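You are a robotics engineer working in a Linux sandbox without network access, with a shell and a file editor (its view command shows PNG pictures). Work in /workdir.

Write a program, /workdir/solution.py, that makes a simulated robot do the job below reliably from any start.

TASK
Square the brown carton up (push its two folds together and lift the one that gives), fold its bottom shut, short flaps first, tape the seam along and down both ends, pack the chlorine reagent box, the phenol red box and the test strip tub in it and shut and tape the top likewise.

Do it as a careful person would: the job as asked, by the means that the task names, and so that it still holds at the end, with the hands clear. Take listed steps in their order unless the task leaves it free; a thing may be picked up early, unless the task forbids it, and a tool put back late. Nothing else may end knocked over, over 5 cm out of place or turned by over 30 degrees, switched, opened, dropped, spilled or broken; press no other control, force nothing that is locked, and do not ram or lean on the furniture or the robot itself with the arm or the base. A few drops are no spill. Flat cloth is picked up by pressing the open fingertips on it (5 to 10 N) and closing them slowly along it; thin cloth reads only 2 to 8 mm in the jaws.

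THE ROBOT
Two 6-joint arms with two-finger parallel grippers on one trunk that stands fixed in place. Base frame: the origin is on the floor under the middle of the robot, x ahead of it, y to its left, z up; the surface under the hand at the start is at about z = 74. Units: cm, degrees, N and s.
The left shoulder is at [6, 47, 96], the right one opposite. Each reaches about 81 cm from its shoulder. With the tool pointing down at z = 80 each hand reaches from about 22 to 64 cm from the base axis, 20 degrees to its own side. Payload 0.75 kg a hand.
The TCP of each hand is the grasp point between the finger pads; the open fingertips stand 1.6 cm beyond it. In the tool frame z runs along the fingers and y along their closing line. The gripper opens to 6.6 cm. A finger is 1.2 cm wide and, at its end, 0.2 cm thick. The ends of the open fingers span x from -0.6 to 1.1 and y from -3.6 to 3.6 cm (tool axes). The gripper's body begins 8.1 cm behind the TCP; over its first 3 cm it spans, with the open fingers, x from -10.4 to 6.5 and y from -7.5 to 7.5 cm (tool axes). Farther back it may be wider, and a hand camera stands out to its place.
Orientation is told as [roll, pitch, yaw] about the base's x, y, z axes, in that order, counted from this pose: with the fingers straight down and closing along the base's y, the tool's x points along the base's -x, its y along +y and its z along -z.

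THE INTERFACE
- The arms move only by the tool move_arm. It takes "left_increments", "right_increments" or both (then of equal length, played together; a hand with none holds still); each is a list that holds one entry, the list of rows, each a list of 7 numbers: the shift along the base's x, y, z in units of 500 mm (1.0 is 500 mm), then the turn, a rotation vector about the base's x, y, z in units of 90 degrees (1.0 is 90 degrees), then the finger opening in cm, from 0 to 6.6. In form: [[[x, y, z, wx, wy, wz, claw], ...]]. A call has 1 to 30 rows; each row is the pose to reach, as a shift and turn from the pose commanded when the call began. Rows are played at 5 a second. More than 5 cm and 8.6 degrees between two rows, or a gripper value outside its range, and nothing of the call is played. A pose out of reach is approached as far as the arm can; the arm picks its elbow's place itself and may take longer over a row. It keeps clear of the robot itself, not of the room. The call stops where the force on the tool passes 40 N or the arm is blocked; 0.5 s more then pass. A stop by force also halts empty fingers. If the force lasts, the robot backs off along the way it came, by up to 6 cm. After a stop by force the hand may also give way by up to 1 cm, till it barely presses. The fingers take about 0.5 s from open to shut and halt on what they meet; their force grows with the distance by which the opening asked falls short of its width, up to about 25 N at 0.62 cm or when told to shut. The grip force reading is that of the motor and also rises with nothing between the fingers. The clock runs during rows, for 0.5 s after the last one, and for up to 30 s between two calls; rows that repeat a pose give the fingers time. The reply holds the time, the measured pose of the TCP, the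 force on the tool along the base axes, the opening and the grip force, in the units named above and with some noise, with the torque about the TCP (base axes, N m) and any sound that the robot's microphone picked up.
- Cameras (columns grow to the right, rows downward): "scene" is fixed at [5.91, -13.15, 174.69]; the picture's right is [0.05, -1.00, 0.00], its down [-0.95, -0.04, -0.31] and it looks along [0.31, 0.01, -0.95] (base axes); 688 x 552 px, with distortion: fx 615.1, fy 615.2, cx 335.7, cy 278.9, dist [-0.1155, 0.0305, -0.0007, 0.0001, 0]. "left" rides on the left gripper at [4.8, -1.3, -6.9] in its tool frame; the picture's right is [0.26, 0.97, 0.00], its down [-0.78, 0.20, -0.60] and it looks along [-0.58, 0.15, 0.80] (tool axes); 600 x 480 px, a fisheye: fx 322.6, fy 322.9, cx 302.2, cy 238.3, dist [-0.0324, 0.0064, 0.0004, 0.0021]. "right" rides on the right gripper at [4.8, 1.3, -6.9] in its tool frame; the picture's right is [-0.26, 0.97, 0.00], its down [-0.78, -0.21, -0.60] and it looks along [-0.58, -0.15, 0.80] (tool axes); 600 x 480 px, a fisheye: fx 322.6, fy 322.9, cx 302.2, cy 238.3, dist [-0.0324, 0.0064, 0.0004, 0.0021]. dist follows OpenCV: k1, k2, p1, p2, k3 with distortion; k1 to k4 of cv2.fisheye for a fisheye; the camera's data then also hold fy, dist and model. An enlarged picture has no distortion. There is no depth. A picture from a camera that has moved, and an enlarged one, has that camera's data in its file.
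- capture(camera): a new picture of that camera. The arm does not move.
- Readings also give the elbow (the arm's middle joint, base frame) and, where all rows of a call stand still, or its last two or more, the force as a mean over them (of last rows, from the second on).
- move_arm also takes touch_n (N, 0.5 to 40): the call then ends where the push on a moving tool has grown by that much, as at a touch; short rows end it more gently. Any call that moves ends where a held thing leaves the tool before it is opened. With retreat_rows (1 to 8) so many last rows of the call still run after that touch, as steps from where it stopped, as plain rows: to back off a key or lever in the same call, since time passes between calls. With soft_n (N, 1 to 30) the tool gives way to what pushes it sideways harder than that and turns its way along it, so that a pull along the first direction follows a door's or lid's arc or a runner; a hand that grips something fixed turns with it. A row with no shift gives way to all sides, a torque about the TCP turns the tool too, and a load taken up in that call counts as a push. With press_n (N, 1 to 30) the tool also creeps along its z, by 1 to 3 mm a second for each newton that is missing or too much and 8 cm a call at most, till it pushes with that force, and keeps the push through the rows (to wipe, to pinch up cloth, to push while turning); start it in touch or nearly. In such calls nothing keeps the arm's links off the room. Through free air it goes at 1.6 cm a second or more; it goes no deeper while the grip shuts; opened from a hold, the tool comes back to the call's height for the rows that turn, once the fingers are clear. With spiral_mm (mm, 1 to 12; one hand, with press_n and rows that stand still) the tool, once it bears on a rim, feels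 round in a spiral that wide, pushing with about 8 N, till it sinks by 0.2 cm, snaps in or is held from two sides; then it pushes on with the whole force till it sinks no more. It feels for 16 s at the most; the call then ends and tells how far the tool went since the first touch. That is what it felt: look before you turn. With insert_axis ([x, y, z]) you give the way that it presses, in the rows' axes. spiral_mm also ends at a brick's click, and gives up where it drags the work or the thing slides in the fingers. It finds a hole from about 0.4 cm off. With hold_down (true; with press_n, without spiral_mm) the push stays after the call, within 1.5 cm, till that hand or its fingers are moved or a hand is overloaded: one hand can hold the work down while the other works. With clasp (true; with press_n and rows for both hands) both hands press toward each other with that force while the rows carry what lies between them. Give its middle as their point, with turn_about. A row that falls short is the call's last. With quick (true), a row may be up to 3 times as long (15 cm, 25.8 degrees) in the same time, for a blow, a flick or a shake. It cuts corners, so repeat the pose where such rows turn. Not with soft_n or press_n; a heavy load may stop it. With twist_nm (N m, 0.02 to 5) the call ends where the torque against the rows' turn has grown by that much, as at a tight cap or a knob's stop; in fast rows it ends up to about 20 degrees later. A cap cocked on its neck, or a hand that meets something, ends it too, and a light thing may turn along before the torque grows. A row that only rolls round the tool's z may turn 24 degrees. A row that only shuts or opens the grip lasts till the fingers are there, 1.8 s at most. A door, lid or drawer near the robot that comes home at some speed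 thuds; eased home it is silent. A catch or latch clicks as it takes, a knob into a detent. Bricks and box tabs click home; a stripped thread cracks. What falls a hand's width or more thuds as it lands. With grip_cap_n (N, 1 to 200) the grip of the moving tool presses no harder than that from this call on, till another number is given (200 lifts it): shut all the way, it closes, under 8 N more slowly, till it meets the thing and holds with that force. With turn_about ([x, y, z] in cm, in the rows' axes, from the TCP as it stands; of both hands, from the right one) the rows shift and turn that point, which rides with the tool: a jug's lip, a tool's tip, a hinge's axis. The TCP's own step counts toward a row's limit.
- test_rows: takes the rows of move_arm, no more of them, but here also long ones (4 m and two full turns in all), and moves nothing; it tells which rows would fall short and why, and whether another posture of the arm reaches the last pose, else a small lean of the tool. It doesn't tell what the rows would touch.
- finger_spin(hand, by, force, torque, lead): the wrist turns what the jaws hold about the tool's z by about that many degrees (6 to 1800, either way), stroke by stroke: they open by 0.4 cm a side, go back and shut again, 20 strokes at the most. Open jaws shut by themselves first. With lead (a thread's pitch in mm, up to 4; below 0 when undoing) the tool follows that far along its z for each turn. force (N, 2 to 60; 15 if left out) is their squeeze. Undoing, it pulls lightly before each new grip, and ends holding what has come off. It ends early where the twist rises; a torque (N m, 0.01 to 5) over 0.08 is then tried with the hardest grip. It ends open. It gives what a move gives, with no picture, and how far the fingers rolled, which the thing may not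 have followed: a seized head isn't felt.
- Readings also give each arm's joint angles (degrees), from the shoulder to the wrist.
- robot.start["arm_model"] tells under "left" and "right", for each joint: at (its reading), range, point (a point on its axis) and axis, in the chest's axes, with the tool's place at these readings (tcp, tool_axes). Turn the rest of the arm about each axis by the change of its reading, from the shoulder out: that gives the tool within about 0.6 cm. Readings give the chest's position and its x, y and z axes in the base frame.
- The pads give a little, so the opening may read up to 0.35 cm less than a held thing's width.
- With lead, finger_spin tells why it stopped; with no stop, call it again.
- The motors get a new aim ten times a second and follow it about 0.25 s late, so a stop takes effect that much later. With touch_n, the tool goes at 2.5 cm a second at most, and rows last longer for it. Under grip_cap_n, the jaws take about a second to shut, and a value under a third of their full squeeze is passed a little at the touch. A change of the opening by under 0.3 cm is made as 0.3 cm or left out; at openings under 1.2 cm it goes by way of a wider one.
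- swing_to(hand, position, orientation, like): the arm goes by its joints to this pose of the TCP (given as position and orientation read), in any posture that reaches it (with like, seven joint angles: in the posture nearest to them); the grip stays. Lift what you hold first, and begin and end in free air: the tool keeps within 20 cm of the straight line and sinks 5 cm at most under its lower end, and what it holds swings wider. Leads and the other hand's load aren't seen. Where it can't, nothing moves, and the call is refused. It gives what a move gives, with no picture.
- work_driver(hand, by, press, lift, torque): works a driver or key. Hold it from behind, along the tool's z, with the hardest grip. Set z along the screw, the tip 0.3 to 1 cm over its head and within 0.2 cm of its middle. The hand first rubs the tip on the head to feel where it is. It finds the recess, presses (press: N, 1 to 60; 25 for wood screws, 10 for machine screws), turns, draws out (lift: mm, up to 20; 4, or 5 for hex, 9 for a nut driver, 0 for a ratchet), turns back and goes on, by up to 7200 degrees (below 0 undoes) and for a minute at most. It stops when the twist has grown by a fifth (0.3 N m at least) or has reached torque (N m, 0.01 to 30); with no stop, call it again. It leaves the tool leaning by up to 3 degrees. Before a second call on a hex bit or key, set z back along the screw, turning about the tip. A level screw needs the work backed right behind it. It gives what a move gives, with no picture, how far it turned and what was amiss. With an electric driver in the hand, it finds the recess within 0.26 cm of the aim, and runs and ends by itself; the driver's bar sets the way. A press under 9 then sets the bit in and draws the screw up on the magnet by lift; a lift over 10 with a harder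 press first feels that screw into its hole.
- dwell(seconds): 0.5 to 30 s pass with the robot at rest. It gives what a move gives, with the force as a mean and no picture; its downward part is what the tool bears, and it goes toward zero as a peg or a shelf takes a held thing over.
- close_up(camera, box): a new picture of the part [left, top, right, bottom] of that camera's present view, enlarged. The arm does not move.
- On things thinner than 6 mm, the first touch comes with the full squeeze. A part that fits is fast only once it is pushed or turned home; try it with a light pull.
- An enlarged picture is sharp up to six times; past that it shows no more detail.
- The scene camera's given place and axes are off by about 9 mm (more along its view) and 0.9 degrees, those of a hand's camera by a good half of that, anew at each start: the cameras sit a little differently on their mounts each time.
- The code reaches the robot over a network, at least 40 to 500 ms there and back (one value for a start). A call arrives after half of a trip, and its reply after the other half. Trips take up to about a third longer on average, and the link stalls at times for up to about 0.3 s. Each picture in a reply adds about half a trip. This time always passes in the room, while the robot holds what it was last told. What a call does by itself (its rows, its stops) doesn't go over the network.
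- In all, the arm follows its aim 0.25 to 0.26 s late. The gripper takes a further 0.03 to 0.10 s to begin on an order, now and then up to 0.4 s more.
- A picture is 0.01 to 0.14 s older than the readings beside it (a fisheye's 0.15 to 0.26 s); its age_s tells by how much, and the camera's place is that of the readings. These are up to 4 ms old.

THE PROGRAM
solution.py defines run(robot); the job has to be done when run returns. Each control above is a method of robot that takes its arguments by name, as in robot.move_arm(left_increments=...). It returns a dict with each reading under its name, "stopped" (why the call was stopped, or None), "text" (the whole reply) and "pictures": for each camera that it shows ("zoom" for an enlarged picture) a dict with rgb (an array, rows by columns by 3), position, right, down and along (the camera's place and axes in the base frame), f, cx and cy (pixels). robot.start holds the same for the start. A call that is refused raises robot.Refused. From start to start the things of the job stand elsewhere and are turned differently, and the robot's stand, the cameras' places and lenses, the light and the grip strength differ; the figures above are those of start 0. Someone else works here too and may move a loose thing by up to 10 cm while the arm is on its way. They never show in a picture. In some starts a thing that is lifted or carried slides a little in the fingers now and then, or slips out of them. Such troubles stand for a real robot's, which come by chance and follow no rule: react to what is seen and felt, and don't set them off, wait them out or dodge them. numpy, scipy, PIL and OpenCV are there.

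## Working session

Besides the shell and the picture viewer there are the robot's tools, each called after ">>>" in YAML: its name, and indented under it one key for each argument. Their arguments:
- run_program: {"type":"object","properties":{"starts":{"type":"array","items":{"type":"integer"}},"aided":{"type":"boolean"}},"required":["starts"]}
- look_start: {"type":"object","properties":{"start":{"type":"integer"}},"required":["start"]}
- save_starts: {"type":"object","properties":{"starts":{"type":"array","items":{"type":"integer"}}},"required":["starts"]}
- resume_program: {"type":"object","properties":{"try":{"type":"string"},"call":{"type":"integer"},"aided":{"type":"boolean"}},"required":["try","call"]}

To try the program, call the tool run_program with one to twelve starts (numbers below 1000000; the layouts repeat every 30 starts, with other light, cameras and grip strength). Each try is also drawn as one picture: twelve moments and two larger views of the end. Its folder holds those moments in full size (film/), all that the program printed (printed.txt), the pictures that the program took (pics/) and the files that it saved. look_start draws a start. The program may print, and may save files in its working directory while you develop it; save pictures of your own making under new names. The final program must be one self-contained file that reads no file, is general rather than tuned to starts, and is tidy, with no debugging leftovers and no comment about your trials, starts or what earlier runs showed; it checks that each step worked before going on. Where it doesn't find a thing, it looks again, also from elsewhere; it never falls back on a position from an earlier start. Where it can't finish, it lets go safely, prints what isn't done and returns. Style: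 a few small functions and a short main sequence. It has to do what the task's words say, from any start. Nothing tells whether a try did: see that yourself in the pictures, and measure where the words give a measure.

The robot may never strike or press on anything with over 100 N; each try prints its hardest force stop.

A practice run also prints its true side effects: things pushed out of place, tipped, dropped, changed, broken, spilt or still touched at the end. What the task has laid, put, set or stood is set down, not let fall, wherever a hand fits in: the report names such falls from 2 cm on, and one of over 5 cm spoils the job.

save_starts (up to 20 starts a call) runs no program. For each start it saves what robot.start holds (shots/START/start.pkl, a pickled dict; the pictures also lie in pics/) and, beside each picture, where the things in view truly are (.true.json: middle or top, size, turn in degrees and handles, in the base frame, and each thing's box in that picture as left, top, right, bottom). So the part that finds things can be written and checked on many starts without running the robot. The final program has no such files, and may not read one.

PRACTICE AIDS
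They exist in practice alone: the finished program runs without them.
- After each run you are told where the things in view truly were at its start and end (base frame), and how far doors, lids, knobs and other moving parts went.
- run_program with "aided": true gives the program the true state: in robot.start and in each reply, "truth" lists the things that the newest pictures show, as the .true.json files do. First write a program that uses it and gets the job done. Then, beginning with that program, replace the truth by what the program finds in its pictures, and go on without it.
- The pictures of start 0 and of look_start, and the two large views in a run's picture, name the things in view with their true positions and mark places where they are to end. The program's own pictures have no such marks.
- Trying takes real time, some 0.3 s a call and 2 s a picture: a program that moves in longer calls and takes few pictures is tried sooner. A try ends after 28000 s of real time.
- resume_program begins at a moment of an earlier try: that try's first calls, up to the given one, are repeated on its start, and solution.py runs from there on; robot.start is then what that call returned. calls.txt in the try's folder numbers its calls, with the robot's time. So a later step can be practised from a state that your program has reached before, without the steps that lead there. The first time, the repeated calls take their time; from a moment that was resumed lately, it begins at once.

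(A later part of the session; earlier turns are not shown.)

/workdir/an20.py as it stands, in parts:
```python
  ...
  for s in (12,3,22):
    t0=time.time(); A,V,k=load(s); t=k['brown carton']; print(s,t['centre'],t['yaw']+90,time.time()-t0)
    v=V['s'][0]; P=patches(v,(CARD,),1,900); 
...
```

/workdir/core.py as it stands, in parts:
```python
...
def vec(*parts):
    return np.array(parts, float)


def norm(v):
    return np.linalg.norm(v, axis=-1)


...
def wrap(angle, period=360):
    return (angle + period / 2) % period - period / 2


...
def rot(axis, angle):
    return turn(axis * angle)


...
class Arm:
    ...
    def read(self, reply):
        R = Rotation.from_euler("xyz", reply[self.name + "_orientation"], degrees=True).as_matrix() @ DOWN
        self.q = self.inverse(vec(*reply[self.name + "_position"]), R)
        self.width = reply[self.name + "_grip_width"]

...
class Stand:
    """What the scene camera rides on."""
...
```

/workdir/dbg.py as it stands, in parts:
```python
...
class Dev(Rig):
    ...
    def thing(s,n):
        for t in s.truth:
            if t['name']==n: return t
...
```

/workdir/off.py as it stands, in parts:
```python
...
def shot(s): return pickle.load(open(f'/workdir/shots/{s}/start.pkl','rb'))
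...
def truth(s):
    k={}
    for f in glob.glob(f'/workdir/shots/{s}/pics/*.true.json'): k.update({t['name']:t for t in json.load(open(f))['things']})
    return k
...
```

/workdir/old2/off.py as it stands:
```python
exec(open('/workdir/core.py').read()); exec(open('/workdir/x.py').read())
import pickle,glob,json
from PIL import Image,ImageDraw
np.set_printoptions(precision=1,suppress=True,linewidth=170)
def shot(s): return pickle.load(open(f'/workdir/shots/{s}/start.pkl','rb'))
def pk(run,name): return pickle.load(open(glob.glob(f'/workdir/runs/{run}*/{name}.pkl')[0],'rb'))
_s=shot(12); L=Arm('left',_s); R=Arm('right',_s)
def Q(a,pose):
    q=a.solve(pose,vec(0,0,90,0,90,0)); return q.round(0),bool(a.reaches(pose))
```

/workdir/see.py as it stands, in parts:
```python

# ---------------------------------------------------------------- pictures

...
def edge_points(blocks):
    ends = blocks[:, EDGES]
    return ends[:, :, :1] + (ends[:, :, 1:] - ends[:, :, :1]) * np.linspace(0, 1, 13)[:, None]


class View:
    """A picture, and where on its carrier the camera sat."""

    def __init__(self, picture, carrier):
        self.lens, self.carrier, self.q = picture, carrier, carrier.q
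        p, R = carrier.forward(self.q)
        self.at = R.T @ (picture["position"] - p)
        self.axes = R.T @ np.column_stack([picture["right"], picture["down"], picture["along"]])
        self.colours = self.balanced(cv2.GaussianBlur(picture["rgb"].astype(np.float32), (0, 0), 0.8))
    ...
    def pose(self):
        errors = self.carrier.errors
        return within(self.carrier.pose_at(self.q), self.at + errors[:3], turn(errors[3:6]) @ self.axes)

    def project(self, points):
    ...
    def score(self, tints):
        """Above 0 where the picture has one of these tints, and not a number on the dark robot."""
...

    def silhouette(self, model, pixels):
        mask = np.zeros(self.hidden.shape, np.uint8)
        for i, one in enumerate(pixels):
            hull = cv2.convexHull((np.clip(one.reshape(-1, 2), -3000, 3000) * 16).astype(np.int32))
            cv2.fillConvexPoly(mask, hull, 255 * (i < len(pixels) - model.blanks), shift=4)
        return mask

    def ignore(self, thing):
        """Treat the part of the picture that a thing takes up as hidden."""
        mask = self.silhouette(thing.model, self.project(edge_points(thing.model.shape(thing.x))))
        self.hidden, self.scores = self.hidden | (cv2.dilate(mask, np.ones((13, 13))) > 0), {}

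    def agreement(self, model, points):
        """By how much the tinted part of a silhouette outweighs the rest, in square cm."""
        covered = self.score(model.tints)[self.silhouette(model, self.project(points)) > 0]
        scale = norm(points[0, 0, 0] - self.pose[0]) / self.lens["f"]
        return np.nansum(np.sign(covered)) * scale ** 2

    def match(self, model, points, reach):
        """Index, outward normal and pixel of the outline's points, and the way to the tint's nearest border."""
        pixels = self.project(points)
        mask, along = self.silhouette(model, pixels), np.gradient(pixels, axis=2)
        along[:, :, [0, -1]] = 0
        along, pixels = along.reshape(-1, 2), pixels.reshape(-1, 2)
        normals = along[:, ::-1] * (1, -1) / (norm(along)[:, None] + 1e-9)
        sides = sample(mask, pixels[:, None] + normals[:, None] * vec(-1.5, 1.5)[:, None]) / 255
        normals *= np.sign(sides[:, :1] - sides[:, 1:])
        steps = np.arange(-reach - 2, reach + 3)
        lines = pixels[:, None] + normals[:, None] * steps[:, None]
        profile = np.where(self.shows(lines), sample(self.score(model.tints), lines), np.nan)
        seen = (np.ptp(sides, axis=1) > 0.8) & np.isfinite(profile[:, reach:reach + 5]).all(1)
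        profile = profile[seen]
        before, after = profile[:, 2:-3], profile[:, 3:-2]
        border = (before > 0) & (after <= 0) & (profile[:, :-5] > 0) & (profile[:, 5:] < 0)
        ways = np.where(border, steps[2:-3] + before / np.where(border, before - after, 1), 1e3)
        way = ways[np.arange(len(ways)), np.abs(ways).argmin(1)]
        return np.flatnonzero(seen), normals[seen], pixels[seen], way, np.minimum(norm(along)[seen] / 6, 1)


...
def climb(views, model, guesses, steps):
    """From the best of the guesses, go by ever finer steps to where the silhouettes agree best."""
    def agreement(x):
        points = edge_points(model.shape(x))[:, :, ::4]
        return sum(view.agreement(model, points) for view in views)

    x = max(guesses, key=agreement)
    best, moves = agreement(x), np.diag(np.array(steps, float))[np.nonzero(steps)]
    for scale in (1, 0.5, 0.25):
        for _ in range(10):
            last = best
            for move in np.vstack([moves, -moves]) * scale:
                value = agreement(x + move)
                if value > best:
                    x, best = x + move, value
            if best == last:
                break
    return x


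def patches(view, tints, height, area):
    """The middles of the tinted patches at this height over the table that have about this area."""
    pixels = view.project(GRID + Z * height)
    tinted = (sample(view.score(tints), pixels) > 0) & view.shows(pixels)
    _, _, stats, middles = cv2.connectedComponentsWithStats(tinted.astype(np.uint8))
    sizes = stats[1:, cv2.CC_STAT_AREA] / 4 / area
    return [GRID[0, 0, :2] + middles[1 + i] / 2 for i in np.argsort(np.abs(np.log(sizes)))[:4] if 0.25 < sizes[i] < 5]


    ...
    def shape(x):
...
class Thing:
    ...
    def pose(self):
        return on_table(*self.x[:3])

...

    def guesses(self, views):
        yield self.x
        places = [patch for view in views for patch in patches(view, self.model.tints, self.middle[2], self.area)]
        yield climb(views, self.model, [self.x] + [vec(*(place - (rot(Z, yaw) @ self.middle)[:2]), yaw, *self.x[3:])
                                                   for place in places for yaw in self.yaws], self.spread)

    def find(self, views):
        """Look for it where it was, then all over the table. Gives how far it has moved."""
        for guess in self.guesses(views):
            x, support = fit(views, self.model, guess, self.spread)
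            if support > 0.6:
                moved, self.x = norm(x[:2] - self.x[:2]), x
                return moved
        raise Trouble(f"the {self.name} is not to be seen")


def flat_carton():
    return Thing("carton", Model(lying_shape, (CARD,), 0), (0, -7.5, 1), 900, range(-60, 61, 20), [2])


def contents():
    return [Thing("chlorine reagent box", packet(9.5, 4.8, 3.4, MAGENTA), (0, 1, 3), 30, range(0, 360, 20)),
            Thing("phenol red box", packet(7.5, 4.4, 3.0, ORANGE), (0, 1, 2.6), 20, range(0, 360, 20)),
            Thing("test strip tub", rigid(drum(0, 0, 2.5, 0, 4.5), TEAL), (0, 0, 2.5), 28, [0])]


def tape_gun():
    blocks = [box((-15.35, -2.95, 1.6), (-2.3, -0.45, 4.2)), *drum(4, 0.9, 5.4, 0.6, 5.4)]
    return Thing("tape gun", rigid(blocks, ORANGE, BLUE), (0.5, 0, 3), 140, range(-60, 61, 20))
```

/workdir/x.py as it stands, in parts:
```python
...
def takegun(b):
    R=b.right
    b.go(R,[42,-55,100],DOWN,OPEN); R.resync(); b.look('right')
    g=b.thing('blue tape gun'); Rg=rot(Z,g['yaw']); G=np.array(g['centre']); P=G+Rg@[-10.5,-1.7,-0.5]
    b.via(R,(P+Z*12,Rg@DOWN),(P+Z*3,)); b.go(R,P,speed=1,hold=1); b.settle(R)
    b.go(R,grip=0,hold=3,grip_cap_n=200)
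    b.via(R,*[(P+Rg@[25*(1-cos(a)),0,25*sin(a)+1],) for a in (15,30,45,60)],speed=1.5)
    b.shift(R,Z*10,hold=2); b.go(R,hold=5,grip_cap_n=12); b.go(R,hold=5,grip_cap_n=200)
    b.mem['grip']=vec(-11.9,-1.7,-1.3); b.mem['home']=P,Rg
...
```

View /workdir/v/m.jpg

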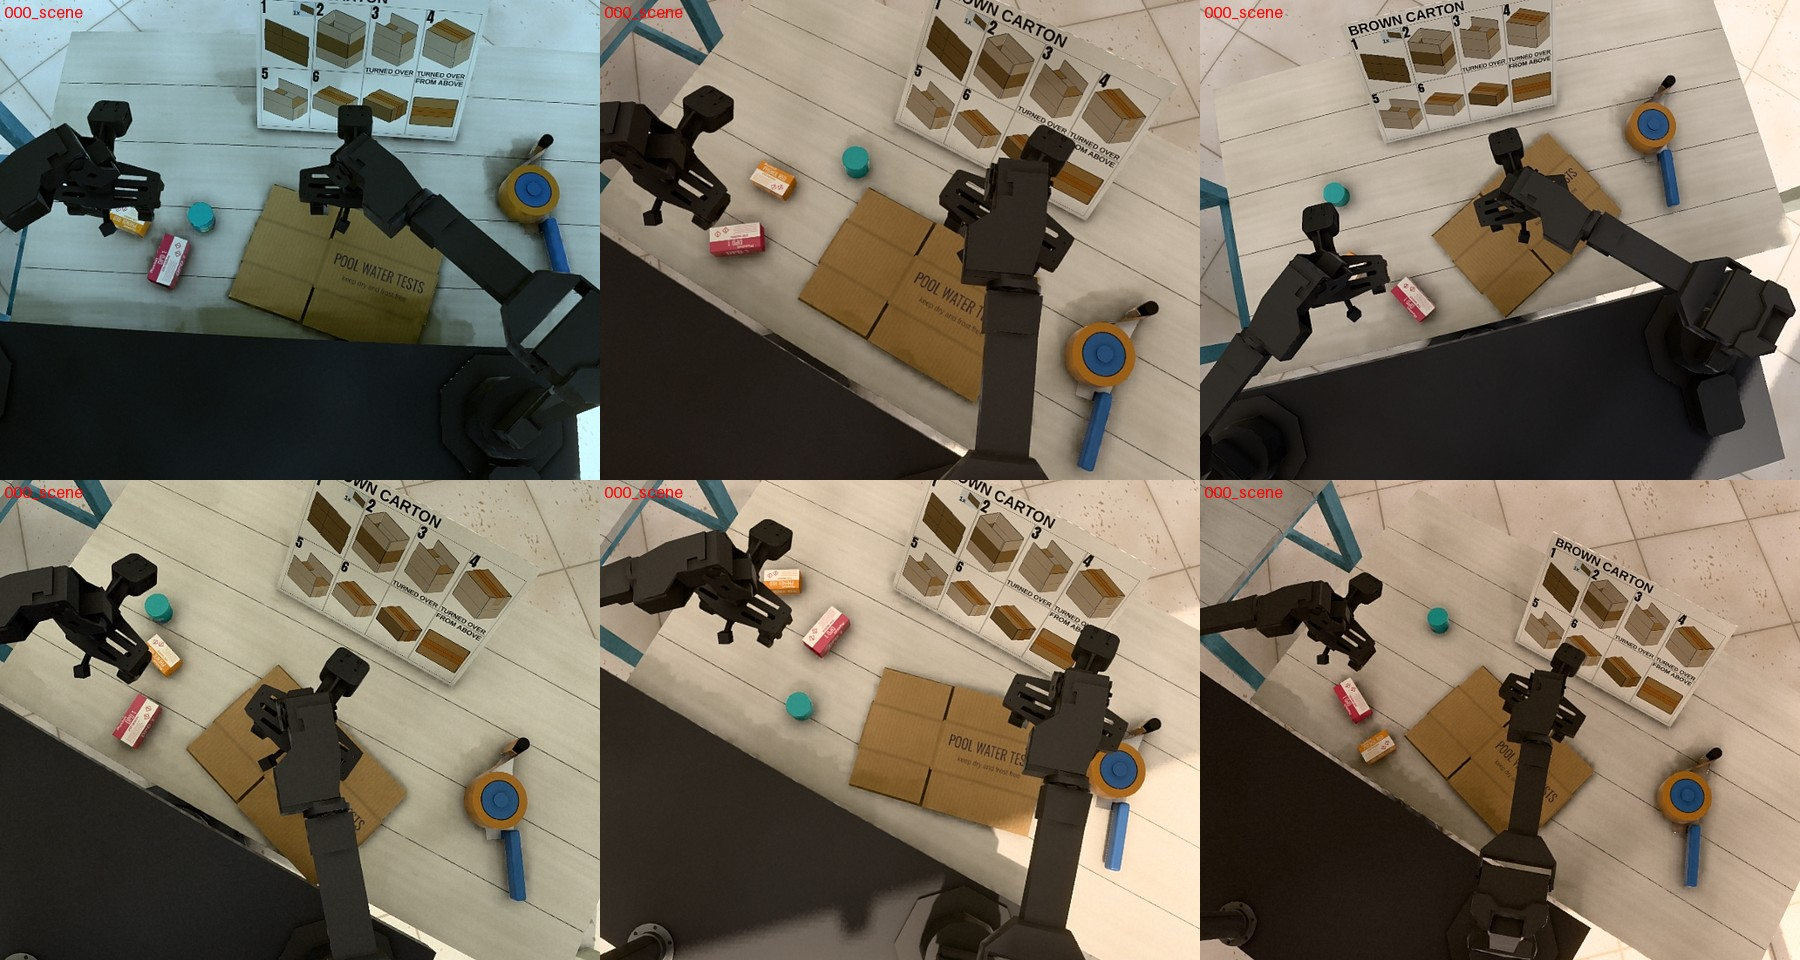

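```bash
cd /workdir && python3 - <<'E'
s=open('see.py').read()
a=s.index('    def agreement(self, model, points):'); b=s.index('    def match(')
s=s[:a]+'''    def agreement(self, model, points):
        """The tinted area in a silhouette, less the rest of it and what is tinted around it, in square cm."""
        pixels = self.project(points)
        scale = self.lens["f"] / norm(points[0, 0, 0] - self.pose[0])
        margin = int(scale) + 1
        low = np.maximum(pixels.min((0, 1, 2)).astype(int) - margin, 0)
        high = np.maximum(pixels.max((0, 1, 2)).astype(int) + margin, 0)
        tinted = np.sign(self.score(model.tints)[low[1]:high[1], low[0]:high[0]])
        if not tinted.size:
            return 0
        mask = silhouette(model, pixels - low, tinted.shape)
        around = cv2.dilate(mask, np.ones((2 * margin, 2 * margin))) > mask
        return (np.nansum(tinted[mask > 0]) - np.sum(tinted[around] > 0)) / scale ** 2

'''+s[b:]
a=s.index('    def silhouette(self'); b=s.index('    def ignore(')
s=s[:a]+s[b:]
s=s.replace('''class View:''','''def silhouette(model, pixels, size):
    mask = np.zeros(size, np.uint8)
    for i, one in enumerate(pixels):
        hull = cv2.convexHull((np.clip(one.reshape(-1, 2), -3000, 3000) * 16).astype(np.int32))
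        cv2.fillConvexPoly(mask, hull, 255 * (i < len(pixels) - model.blanks), shift=4)
    return mask


class View:''')
s=s.replace("self.silhouette(thing.model, self.project(edge_points(thing.model.shape(thing.x))))","silhouette(thing.model, self.project(edge_points(thing.model.shape(thing.x))), self.hidden.shape)")
s=s.replace("self.silhouette(model, pixels), np.gradient","silhouette(model, pixels, self.hidden.shape), np.gradient")
s=s.replace('''            if best == last:
                break
    return x
''','''            if best == last:
                break
    return best, x
''').replace("go by ever finer steps to where the silhouettes agree best.","go by ever finer steps to the best agreement. Gives it and its x.")
s=s.replace("[:4] if 0.25","[:6] if 0.25")
a=s.index('    def guesses(self'); b=s.index('    def find(self')
s=s[:a]+'''    def guesses(self, views):
        yield self.x
        places = [place for view in views for place in patches(view, self.model.tints, self.middle[2], self.area)]
        starts = [[vec(*(place - (rot(Z, yaw) @ self.middle)[:2]), yaw, *self.x[3:]) for yaw in self.yaws]
                  for place in places]
        peaks = [climb(views, self.model, xs, self.spread) for xs in starts + [[self.x]]]
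        yield from [x for _, x in sorted(peaks, key=lambda peak: -peak[0])[:2]]

'''+s[b:]
open('see.py','w').write(s)
E
cat > an22.py <<'E'
exec(open('off.py').read())
for s in range(30):
    st=shot(s); k=truth(s); v=View(st['pictures']['scene'],Stand()); o=f'{s:2d}'; t0=time.time()
    c=flat_carton(); c.spread[3]=2
    try:
        c.find([v]); t=k.get('brown carton'); o+=f" C{(c.x-[*t['centre'][:2],t['yaw']+90,0]).round(1)}" if t else ' C?'
    except Trouble as e: o+=' C none'
    g=tape_gun()
    for th in [g]+contents():
        t=k.get(th.name.replace('tape','blue tape'))
        try:
            th.find([v]); d=th.x-[*t['centre'][:2],t['yaw']]; d[2]=wrap(d[2]) if 'tub' not in th.name else 0; o+=f" {th.name[:3]}{d.round(1)}"
        except Trouble as e: o+=f' {th.name[:3]} none'
        except TypeError: o+=f' {th.name[:3]} ?{th.x}'
        if th is g: v.ignore(c)
    print(' '.join(o.split()),round(time.time()-t0,1))
E
python3 an22.py
```

```text
0 C[ 0.6 -1. -0.3 10.1] tap ?[ 46.12 -60.11 8.96] chl none phe[ 0.8 -1.4 0.9] tes[19.1 42.4 0. ] 0.8
1 C[ 1. -1.9 -0.5 -11. ] tap[ 0.5 -2.3 0.7] chl[ 1.2 -2. -0.4] phe[ 1.3 -2. -0.7] tes[ 1.3 -1.9 0. ] 0.9
2 C[ 0.9 -0.2 1.1 -3. ] tap ?[ 51.22 -53.08 -7.37] chl[ -1. 1.9 -178.8] phe none tes[0. 0. 0.] 0.7
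3 C[ 2.2 0.3 -0.3 -1.4] tap ?[ 53.3 -42.93 -10.28] chl[ 1.8 -0.1 0.4] phe[1.8 0.2 0.3] tes[1.9 0.2 0. ] 0.8
4 C[-0.1 1.8 -0.2 8.6] tap ?[ 44.67 -61.76 32.06] chl[-0.2 2.2 0.2] phe[0.1 2.1 0.4] tes[0.4 2.4 0. ] 0.9
5 C[-0.5 -1. -0.3 13.6] tap[-0.3 -2.1 -0.9] chl[ 0.1 -0.6 0. ] phe[ 0.5 -0.6 1.2] tes[-0. -0.4 0. ] 1.0
6 C[-0.3 -2.2 -0.2 -0.1] tap[ 1. -3. 2.4] chl[-0.4 -2.2 0.9] phe none tes[-0.2 -1.8 0. ] 1.3
7 C[-0.2 1.4 -0.2 1.9] tap ?[ 39.97 -57.35 9.98] chl[-0.2 1.6 0.1] phe none tes[0.2 1.6 0. ] 0.9
8 C[-1.3 -0.1 -0.7 5.1] tap ?[ 43.32 -55.34 14.67] chl[-1.2 0. 0.4] phe[-1.1 0.1 0.2] tes[-0.4 0.2 0. ] 0.8
9 C? tap ?[ 48.54 -54.3 11.46] chl[ 0.1 -1. 0.5] phe none tes[ 0.4 -0.6 0. ] 0.8
10 C[-1.2 1. -0.5 1.1] tap ?[ 41.22 -59.43 32.13] chl none phe none tes none 0.6
11 C? tap ?[ 50.13 -50.41 -3.83] chl[-0.3 -0.4 -0.6] phe[ 44.2 -32.6 32.6] tes none 1.1
12 C[ 1.2 -0.2 0.7 -1.5] tap ?[ 41.12 -50.23 2.52] chl none phe none tes[ 0.5 -0.1 0. ] 0.8
13 C none tap ?[ 43.91 -62.11 -30.13] chl[-0.2 -0.5 -0.1] phe[-0.1 -0.8 -0. ] tes[-0.1 -0.6 0. ] 1.1
14 C? tap ?[ 40.16 -55.4 8.55] chl[-0.8 -1.6 -0.3] phe none tes[-0.8 -1.7 0. ] 0.8
15 C[-1.2 1.5 0.3 -1.9] tap[-1.2 2. -0.1] chl[ -2.7 3.9 -179.6] phe none tes[-1.1 1.6 0. ] 1.2
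16 C[-0.1 0.2 -0.6 -0.7] tap[-0.9 0.6 1. ] chl none phe none tes[-0.1 0.1 0. ] 0.9
17 C[ 2.4 -0.9 -0.8 3.3] tap ?[ 45.8 -66.34 3.75] chl none phe none tes[ 2.7 -0.4 0. ] 0.8
18 C[ 1.3 0.8 -0.6 -4.2] tap ?[ 52.22 -60.34 11.85] chl[ 1.3 0.7 -0.3] phe none tes[1.1 0.4 0. ] 1.0
19 C[-0.8 2. 0.1 1.5] tap[-1.2 2.8 -0.1] chl[-0.8 1.9 1. ] phe none tes[-0.7 2.3 0. ] 1.1
20 C[-0.2 1.9 -0.7 11.3] tap[-0. 1.1 -0.1] chl[0.4 2. 0.2] phe[ 33.6 -31.7 18.7] tes none 0.8
21 C[ 2.2 3.4 0.5 -0.7] tap none chl[1.9 3.3 1.5] phe[ 6.7 -77.4 -82.5] tes none 0.6
22 C[-0.7 -1.1 -1.1 5.9] tap[ -1.1 -0.9 -11.1] chl[-0.2 -1.1 -0.7] phe[-0.1 -0.9 -0.1] tes[-0.1 -1.2 0. ] 0.5
23 C? tap ?[ 37.16 -65.3 13.46] chl[-0.5 -1.1 0.6] phe[-0.5 -1.3 0.6] tes[23.4 36.1 0. ] 0.8
24 C[-0.5 0.2 -0.8 -4.5] tap[-1.3 1.4 -0.4] chl none phe[-0.9 -0. 5.6] tes[-30.4 40.1 0. ] 0.6
25 C[ 1.5 -1.4 0.1 0.9] tap ?[ 58.78 -57.65 26.18] chl[ 1.3 -1.3 -0.8] phe none tes[ 1.4 -1.1 0. ] 0.7
26 C? tap ?[ 42.5 -65.88 38.49] chl[-0.8 0.7 -0.5] phe[-0.5 0.6 -0.1] tes[-0.6 0.4 0. ] 0.5
27 C[ 0.6 -3.2 -1.3 5.1] tap none chl none phe none tes[ 1.1 -3.1 0. ] 0.5
28 C none tap ?[ 48.32 -47.95 -10.87] chl none phe[ 0.3 -1.5 -0.7] tes[ 0.4 -1.8 0. ] 0.8
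29 C none tap[ -2.3 5.1 -91.5] chl[-1.9 -1.1 0.2] phe[-2.2 -1.3 0.2] tes[14.2 40. 0. ] 0.7
```

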